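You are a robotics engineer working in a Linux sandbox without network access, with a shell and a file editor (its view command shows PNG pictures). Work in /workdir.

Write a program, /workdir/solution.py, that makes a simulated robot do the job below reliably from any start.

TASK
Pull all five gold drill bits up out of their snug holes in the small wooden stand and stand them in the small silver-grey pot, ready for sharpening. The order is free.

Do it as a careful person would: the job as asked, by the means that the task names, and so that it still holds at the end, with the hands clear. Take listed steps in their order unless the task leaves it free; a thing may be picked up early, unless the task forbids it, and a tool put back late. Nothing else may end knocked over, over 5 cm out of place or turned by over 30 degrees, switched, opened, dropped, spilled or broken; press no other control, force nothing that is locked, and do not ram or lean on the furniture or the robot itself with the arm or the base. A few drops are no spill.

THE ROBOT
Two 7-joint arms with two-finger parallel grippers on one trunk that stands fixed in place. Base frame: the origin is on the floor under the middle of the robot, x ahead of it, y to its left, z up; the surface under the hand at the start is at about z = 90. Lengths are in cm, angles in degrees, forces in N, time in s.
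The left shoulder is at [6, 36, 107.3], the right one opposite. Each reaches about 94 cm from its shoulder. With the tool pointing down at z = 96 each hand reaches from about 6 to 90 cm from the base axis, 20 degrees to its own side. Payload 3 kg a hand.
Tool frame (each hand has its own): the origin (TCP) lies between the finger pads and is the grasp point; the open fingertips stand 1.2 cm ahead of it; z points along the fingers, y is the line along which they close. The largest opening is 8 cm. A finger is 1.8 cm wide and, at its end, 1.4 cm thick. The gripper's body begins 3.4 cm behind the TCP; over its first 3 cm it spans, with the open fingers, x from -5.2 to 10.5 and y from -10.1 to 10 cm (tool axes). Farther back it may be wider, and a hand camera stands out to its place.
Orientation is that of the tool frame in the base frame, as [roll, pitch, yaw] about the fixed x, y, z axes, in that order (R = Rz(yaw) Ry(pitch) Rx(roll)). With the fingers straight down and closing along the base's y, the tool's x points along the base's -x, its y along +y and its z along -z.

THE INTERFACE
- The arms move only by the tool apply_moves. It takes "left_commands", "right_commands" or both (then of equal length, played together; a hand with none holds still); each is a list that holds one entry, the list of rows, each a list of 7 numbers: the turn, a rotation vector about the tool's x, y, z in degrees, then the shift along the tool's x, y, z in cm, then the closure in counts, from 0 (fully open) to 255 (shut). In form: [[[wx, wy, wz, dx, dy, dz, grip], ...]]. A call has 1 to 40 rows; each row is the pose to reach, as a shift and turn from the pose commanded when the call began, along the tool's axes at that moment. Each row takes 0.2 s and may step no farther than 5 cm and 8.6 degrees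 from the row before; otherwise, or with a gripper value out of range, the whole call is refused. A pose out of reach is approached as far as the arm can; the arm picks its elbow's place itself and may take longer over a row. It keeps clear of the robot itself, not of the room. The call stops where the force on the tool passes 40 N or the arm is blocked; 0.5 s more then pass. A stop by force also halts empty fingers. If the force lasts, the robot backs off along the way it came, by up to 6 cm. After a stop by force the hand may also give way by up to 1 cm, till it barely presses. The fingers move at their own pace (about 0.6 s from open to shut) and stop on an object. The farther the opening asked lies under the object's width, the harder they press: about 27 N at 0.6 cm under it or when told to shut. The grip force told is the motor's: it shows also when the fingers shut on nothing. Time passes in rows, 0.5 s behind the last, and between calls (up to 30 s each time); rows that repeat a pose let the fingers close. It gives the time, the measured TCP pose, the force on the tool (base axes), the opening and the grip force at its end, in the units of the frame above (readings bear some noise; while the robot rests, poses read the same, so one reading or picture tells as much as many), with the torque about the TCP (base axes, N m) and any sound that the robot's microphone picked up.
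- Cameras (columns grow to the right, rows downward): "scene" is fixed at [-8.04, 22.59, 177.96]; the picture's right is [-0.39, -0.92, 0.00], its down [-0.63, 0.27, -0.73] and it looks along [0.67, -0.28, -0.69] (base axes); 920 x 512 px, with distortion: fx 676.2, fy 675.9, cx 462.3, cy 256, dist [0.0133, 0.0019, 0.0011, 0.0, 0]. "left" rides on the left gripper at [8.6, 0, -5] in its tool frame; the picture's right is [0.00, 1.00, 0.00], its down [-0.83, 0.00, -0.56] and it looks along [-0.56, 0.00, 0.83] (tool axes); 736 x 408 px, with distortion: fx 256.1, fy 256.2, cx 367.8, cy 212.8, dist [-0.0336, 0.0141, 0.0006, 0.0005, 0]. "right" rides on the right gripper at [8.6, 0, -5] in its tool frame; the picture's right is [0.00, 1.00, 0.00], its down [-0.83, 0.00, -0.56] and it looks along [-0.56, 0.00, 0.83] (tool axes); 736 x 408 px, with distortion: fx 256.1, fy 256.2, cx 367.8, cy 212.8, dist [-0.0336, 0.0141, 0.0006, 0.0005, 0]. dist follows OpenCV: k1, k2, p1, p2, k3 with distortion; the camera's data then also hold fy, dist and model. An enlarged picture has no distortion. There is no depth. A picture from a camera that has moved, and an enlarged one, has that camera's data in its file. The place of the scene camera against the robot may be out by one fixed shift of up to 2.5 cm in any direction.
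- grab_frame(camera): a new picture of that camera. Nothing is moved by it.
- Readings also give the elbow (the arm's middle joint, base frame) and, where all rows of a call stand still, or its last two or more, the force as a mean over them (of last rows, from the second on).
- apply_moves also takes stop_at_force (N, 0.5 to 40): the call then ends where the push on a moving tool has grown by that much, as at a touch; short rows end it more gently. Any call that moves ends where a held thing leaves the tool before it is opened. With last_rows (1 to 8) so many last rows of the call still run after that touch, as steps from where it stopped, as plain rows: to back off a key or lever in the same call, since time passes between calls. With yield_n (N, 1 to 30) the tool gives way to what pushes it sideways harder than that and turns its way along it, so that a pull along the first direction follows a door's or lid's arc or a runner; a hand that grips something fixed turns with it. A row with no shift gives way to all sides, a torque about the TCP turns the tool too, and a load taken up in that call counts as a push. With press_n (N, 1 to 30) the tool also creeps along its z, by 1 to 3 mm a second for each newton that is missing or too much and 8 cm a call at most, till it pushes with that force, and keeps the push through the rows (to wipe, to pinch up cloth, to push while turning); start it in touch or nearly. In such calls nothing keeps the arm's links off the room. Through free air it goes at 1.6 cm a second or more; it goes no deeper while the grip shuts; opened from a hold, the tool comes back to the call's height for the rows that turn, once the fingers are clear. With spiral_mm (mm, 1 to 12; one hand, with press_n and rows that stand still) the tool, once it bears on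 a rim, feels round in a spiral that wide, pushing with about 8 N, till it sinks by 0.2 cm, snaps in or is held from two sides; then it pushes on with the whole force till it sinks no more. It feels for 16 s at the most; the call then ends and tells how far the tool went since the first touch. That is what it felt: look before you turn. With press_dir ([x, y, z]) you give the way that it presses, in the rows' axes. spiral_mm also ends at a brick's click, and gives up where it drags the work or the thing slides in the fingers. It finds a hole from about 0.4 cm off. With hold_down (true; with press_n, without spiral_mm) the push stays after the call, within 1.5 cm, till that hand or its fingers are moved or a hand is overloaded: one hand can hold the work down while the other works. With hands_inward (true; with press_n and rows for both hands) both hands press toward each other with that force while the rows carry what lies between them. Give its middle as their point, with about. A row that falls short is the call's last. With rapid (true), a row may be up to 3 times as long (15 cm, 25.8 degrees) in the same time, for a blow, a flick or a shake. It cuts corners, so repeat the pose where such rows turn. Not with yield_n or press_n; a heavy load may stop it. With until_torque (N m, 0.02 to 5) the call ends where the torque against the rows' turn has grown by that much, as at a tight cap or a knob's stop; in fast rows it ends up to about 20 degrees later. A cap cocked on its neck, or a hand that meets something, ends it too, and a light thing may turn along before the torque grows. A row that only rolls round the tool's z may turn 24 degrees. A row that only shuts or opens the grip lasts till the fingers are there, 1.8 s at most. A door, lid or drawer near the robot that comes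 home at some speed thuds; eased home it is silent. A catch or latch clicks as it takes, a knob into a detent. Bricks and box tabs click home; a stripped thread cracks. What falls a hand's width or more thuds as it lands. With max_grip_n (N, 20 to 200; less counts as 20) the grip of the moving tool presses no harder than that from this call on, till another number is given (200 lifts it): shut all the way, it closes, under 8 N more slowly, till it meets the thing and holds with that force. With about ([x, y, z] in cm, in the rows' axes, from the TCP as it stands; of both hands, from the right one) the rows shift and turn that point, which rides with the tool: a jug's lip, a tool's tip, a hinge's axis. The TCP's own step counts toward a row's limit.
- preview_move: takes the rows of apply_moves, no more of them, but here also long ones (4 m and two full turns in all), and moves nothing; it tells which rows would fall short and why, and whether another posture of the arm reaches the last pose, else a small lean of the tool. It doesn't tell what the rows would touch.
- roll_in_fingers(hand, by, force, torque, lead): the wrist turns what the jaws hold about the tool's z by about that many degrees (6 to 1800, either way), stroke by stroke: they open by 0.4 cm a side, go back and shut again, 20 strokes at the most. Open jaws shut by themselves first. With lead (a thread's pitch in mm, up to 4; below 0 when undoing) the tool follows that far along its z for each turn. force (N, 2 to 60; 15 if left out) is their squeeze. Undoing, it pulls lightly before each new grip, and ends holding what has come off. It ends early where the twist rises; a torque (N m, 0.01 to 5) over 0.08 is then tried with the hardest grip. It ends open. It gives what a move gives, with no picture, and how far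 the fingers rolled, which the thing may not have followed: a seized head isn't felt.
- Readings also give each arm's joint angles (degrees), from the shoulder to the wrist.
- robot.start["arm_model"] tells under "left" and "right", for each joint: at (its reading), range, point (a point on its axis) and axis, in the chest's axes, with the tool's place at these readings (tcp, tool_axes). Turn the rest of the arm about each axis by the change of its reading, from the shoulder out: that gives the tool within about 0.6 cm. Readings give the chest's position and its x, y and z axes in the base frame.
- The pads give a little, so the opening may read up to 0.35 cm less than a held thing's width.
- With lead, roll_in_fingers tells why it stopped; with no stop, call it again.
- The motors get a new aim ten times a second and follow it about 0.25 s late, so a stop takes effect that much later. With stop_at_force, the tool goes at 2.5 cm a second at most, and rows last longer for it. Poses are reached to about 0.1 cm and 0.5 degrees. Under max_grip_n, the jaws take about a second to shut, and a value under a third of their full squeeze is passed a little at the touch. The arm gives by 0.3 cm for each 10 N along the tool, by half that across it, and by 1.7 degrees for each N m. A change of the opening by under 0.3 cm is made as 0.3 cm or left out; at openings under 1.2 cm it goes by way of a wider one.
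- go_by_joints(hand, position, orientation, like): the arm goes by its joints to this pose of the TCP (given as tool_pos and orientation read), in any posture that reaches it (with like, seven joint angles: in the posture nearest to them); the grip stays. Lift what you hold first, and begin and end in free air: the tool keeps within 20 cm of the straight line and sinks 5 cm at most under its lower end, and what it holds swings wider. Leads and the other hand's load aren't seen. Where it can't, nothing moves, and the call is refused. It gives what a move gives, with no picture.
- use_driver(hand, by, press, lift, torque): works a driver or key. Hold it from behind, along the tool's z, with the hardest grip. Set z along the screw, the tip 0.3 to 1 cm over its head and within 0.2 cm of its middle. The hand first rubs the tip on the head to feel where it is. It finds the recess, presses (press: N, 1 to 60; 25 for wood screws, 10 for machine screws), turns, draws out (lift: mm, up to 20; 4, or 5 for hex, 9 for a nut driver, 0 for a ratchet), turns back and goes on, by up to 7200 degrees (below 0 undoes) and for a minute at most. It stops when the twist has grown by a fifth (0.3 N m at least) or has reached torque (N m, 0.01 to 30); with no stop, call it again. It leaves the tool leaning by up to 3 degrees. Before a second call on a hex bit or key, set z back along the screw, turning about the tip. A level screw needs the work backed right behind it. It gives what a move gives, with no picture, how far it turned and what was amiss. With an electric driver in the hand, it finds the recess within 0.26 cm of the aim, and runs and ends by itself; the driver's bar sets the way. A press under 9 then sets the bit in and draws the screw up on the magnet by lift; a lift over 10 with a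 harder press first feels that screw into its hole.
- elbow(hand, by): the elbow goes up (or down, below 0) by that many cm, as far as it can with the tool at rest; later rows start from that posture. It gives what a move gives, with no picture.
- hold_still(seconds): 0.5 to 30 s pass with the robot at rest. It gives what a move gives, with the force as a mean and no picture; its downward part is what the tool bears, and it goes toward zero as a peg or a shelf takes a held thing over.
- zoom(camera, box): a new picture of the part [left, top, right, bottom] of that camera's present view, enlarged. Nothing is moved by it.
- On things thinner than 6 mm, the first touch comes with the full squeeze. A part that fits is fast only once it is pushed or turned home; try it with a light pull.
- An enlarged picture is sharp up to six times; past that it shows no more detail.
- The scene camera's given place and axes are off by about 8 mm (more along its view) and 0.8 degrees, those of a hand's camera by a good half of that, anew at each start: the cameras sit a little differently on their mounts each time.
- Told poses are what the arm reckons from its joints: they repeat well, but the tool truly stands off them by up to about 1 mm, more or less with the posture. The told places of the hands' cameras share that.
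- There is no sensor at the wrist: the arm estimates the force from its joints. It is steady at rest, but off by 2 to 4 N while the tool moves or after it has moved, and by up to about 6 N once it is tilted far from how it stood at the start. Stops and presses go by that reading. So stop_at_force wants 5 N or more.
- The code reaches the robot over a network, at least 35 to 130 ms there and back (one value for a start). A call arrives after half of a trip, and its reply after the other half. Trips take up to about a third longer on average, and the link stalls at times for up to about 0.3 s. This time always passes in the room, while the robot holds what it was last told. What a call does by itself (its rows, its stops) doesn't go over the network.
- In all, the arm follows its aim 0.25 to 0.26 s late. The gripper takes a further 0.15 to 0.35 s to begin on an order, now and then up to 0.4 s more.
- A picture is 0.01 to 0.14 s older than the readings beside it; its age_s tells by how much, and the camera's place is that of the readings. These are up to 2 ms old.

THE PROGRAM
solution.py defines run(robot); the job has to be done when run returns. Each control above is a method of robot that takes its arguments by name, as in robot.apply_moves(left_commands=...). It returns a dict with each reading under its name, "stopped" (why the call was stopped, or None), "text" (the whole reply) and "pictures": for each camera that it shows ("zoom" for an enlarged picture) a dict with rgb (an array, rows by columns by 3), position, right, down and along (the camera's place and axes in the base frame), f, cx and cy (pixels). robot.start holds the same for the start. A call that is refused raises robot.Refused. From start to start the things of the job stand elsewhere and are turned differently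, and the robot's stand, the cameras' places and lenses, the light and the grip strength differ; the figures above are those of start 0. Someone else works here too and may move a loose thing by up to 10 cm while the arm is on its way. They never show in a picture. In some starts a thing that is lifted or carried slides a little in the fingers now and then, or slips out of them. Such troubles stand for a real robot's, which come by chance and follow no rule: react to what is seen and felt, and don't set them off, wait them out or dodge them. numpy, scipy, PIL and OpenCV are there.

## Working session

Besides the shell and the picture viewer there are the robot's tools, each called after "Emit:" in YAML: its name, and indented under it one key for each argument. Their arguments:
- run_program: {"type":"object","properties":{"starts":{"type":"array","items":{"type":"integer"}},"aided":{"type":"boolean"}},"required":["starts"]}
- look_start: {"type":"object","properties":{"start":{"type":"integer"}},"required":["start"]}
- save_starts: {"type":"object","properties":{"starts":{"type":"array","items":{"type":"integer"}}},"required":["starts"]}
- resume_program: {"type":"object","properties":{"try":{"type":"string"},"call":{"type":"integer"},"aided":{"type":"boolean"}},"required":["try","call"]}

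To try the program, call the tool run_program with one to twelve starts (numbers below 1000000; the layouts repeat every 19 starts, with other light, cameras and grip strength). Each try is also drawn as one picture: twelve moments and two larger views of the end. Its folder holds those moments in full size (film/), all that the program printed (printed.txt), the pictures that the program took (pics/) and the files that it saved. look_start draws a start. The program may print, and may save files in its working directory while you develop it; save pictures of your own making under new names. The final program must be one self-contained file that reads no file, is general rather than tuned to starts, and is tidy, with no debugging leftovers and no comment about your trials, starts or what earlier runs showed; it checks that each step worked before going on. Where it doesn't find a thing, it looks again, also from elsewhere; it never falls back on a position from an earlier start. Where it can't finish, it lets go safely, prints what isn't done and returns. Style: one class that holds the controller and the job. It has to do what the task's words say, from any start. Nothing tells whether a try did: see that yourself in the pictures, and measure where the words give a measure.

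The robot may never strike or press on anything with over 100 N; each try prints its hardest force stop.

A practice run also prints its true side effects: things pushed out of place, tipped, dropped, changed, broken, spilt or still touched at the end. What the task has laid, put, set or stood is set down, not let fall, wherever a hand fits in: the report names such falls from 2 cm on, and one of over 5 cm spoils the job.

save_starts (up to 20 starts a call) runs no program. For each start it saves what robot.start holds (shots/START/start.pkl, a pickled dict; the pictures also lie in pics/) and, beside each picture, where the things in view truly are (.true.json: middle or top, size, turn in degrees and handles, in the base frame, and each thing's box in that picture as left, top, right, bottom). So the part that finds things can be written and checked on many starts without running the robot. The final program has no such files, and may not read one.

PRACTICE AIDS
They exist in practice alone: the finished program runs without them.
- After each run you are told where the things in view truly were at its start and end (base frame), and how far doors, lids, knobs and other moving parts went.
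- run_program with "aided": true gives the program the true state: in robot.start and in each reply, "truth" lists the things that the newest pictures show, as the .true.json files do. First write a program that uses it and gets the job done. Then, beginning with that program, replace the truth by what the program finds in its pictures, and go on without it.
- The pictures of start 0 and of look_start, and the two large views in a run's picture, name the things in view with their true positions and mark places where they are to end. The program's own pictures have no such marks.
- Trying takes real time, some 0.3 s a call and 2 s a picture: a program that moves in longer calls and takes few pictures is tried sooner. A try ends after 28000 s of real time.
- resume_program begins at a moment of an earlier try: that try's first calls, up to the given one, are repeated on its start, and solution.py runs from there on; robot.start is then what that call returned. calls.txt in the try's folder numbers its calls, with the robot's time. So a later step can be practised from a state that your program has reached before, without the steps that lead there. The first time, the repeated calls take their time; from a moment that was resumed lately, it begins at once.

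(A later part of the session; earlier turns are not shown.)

```bash
cd /workdir && cmp solution.py runs/042_start523/solution.py && cmp solution.py runs/041_start500/solution.py && echo same; for s in 041_start501 041_start502 041_start504 041_start511 042_start522; do echo $s; ls runs/$s/pics/*.png | wc -l; done; ls runs/041_start504/pics/*.png | xargs -n1 basename | tr '\n' ' '
python - <<'E'
from PIL import Image, ImageDraw
import glob
def sheet(files, out, cols=6, w=300):
    h = int(w*408/736)
    rows = (len(files)+cols-1)//cols
    im = Image.new("RGB", (cols*w, rows*h))
    for k, f in enumerate(files):
        p = Image.open(f).convert("RGB").resize((w, h))
        ImageDraw.Draw(p).text((3, 3), f.split("/")[1][-3:] + " " + f.split("/")[-1][:3], fill=(255, 255, 0))
        im.paste(p, (k % cols * w, k // cols * h))
    im.save(out)
fs = sorted(glob.glob("runs/041_start504/pics/*.png"))
sheet(fs[18:], "/tmp/s504.png", 6, 290)
last = []
for s in range(514, 524):
    fs = sorted(glob.glob(f"runs/042_start{s}/pics/*.png"))
    last.append(fs[-4])
sheet(last, "/tmp/last10.png", 3, 560)
E
```

```text
same
041_start501
35
041_start502
46
041_start504
49
041_start511
54
042_start522
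37
000_left.png 000_right.png 000_scene.png 005_left.png 009_left.png 011_left.png 018_left.png 020_scene.png 022_left.png 030_left.png 050_left.png 056_left.png 061_left.png 063_left.png 087_left.png 092_left.png 097_left.png 100_left.png 116_left.png 118_left.png 123_left.png 128_left.png 154_left.png 156_left.png 159_left.png 164_left.png 179_left.png 181_left.png 185_left.png 191_left.png 194_left.png 209_left.png 211_left.png 226_left.png 228_left.png 230_left.png 233_left.png 246_left.png 249_left.png 256_left.png 261_left.png 264_left.png 281_left.png 286_left.png 290_left.png 293_left.png 296_left.png 299_left.png 301_left.png 
```

View /tmp/last10.png

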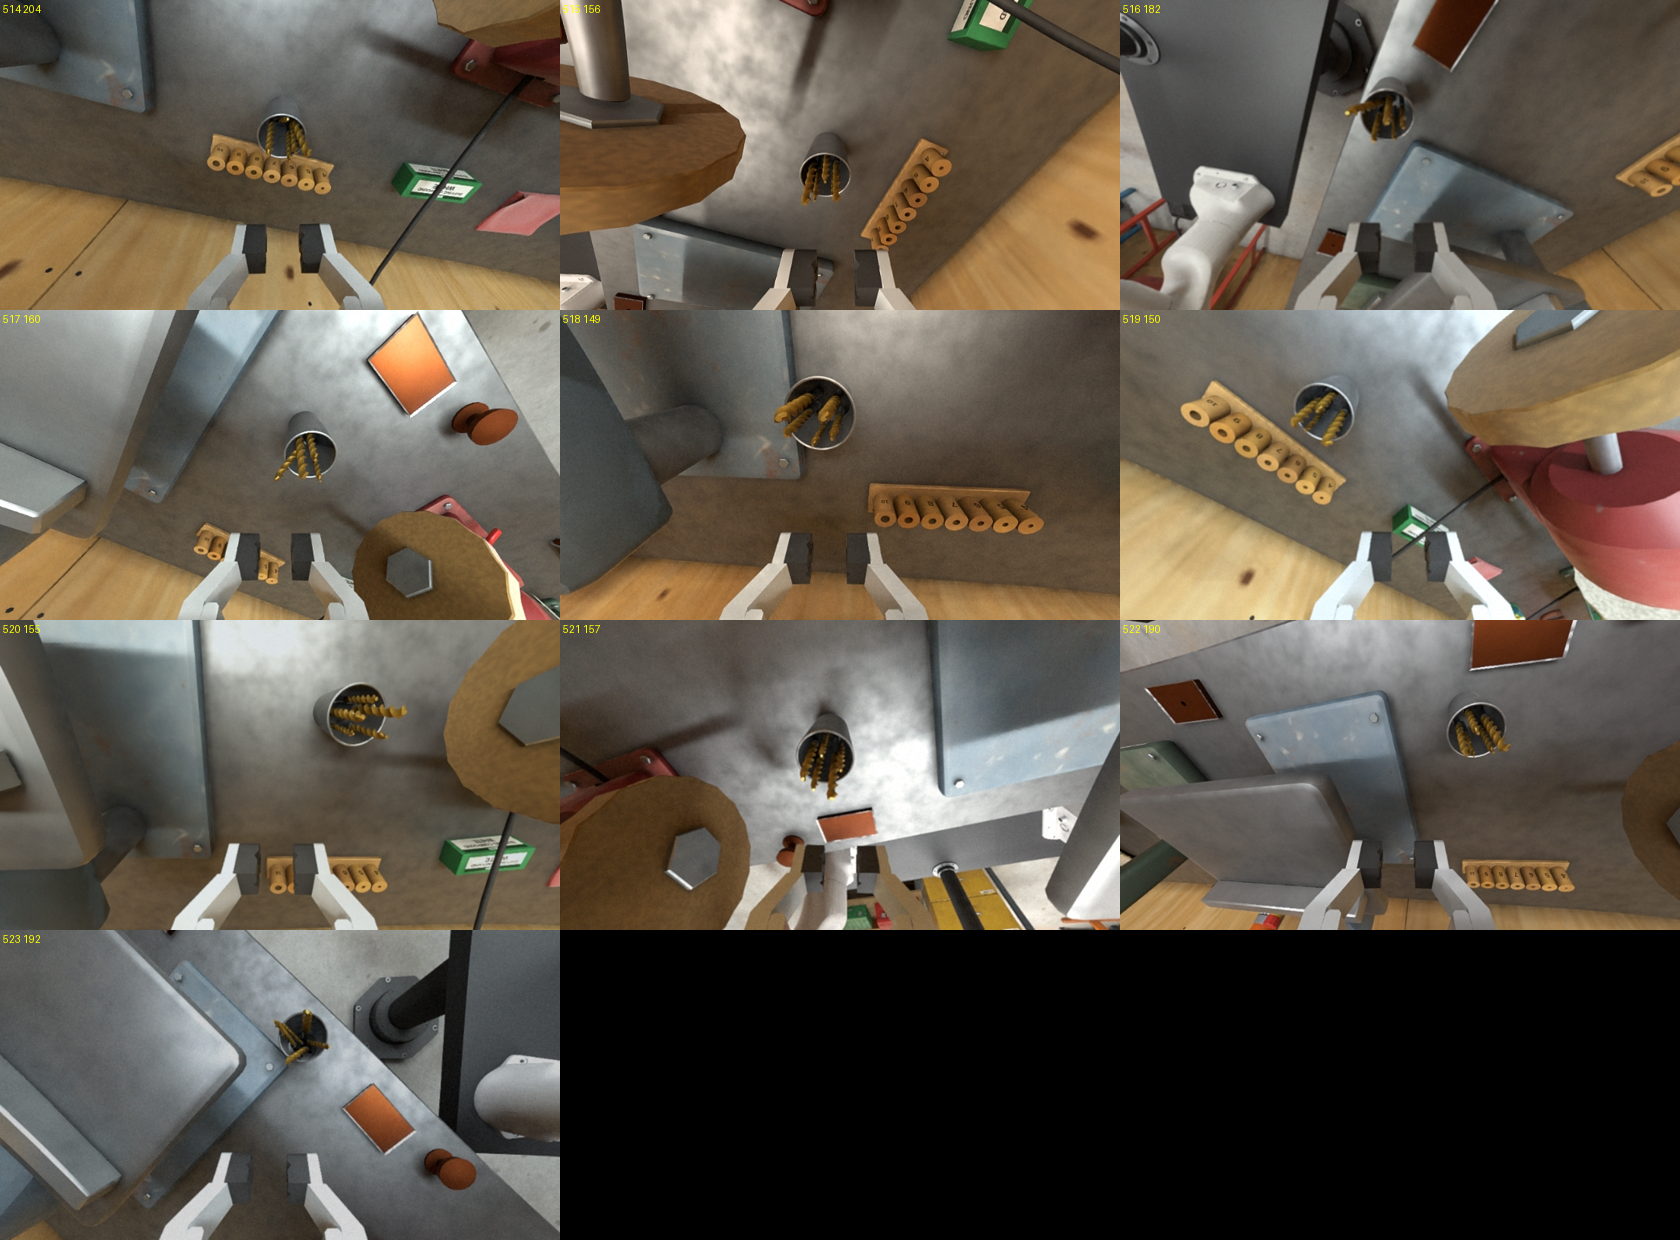

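View /tmp/s504.png

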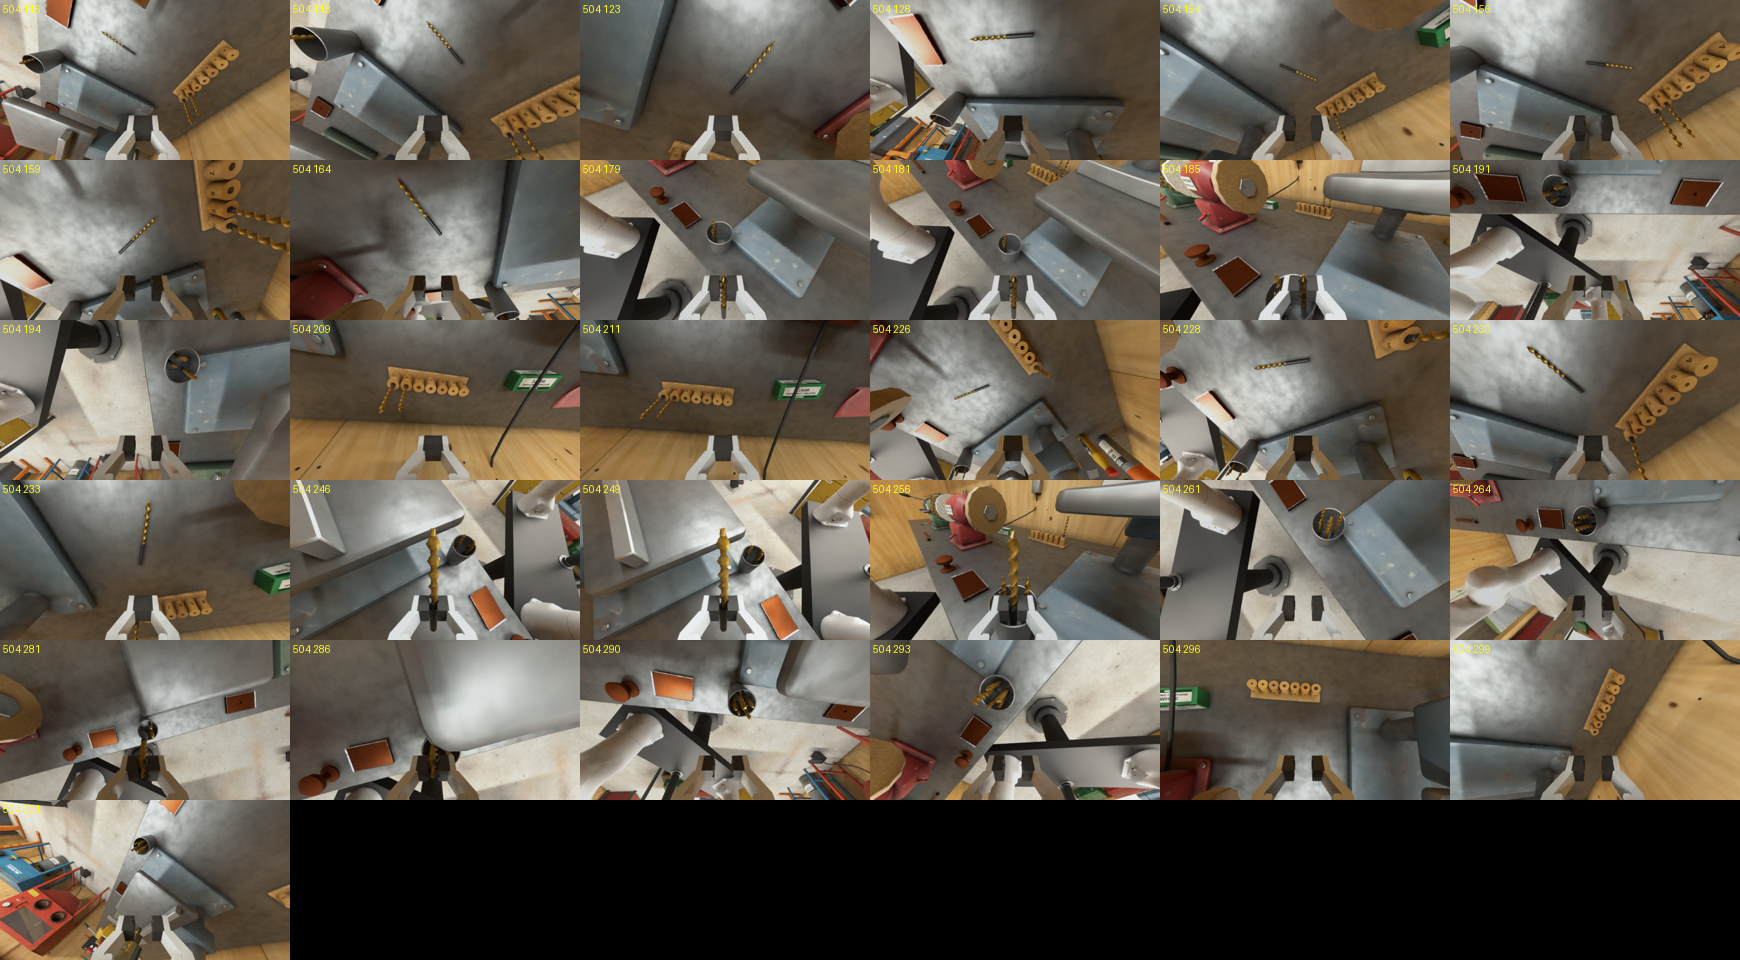

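```bash
cd /workdir && python - <<'E'
from PIL import Image, ImageDraw
import glob
def sheet(files, out, cols, w):
    h = int(w*408/736)
    rows = (len(files)+cols-1)//cols
    im = Image.new("RGB", (cols*w, rows*h))
    for k, f in enumerate(files):
        p = Image.open(f).convert("RGB").resize((w, h))
        ImageDraw.Draw(p).text((3, 3), f.split("/")[1][-3:] + " " + f.split("/")[-1][:3], fill=(255, 255, 0))
        im.paste(p, (k % cols * w, k // cols * h))
    im.save(out)
g = lambda s: sorted(glob.glob(f"runs/{s}/pics/*.png"))[10:-3]
sheet(g("041_start501") + g("041_start502"), "/tmp/sa.png", 8, 240)
sheet(g("041_start511") + g("042_start522"), "/tmp/sb.png", 8, 240)
E
```

```text
(no output)
```

View /tmp/sa.png

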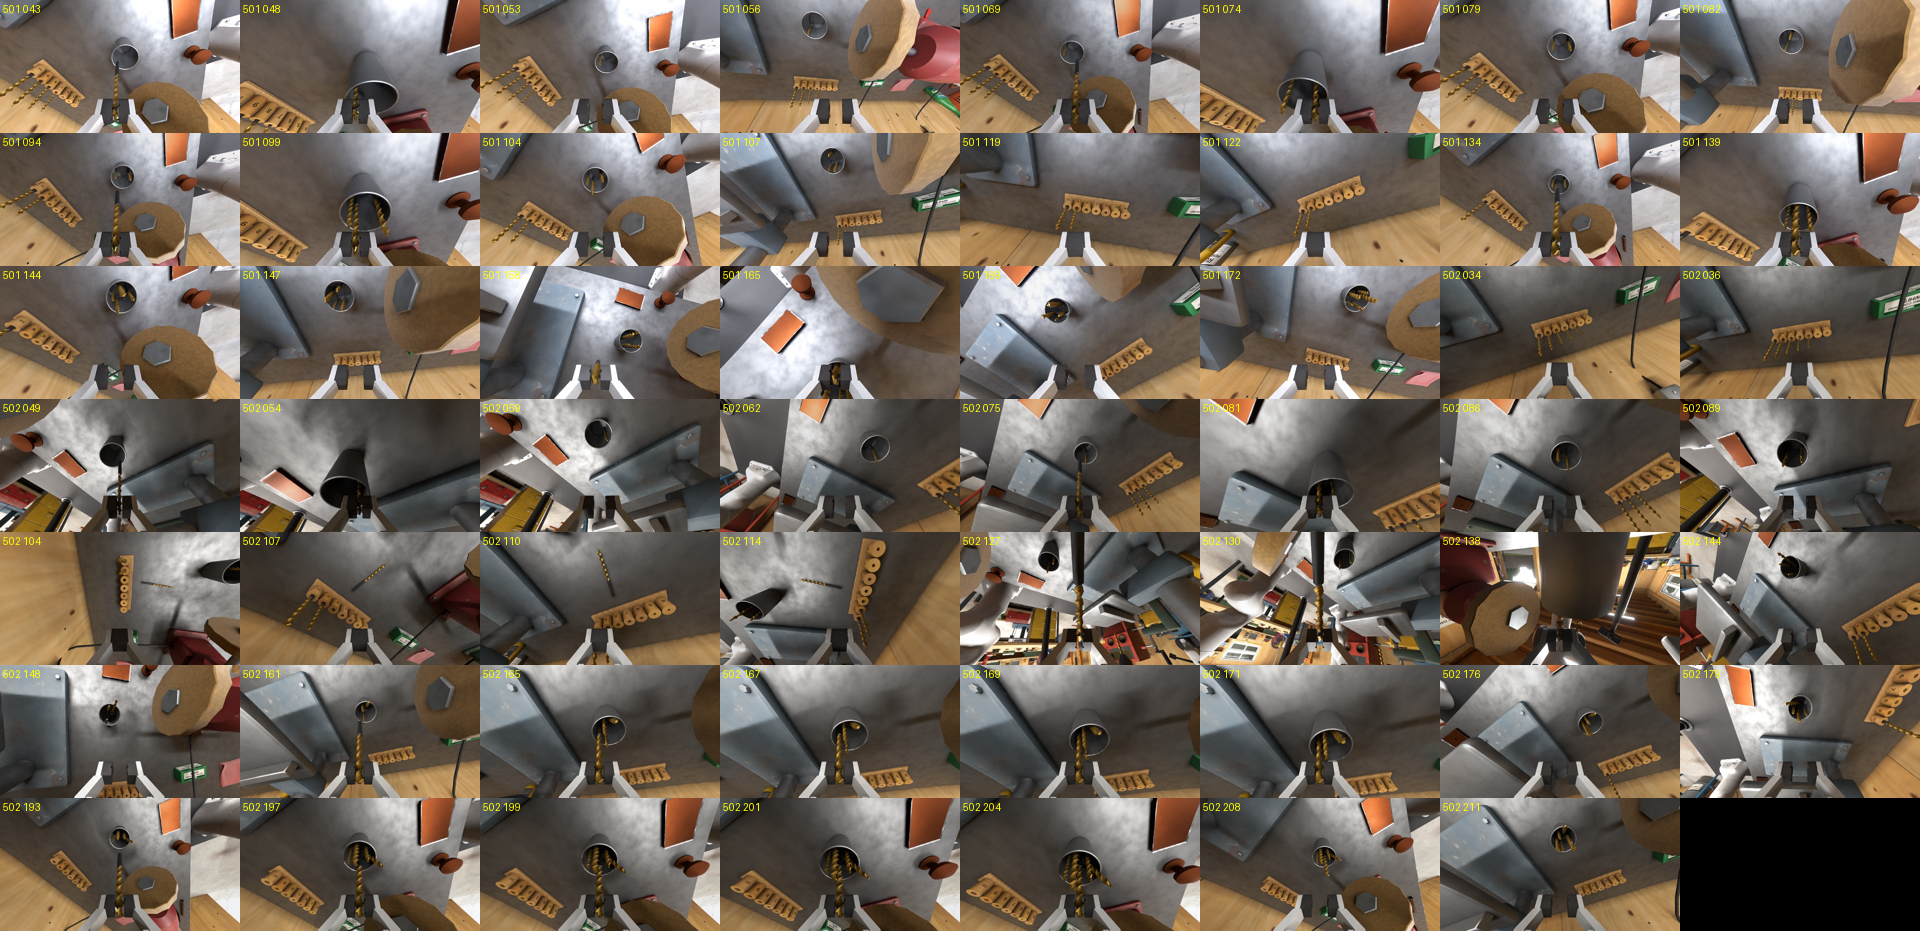

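View /tmp/sb.png

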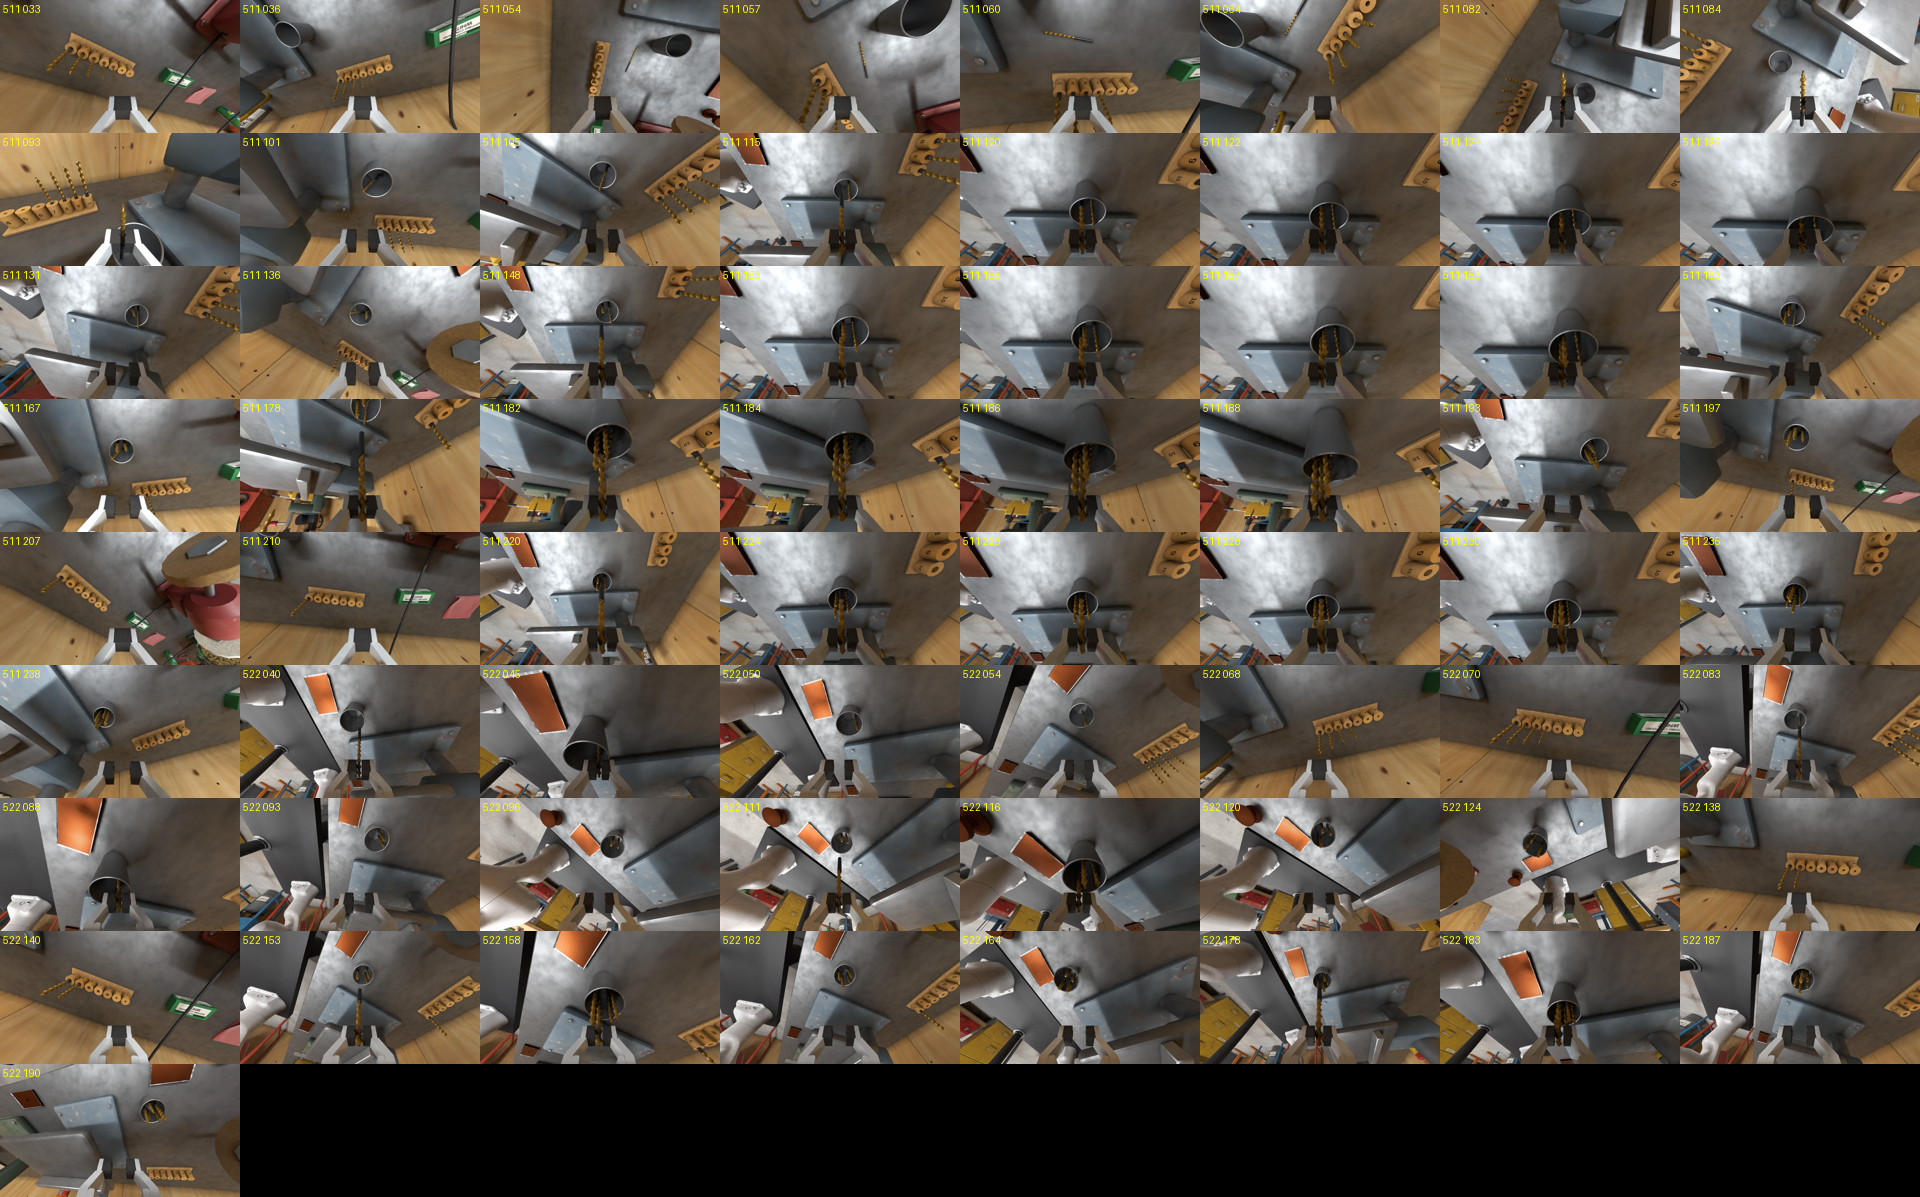

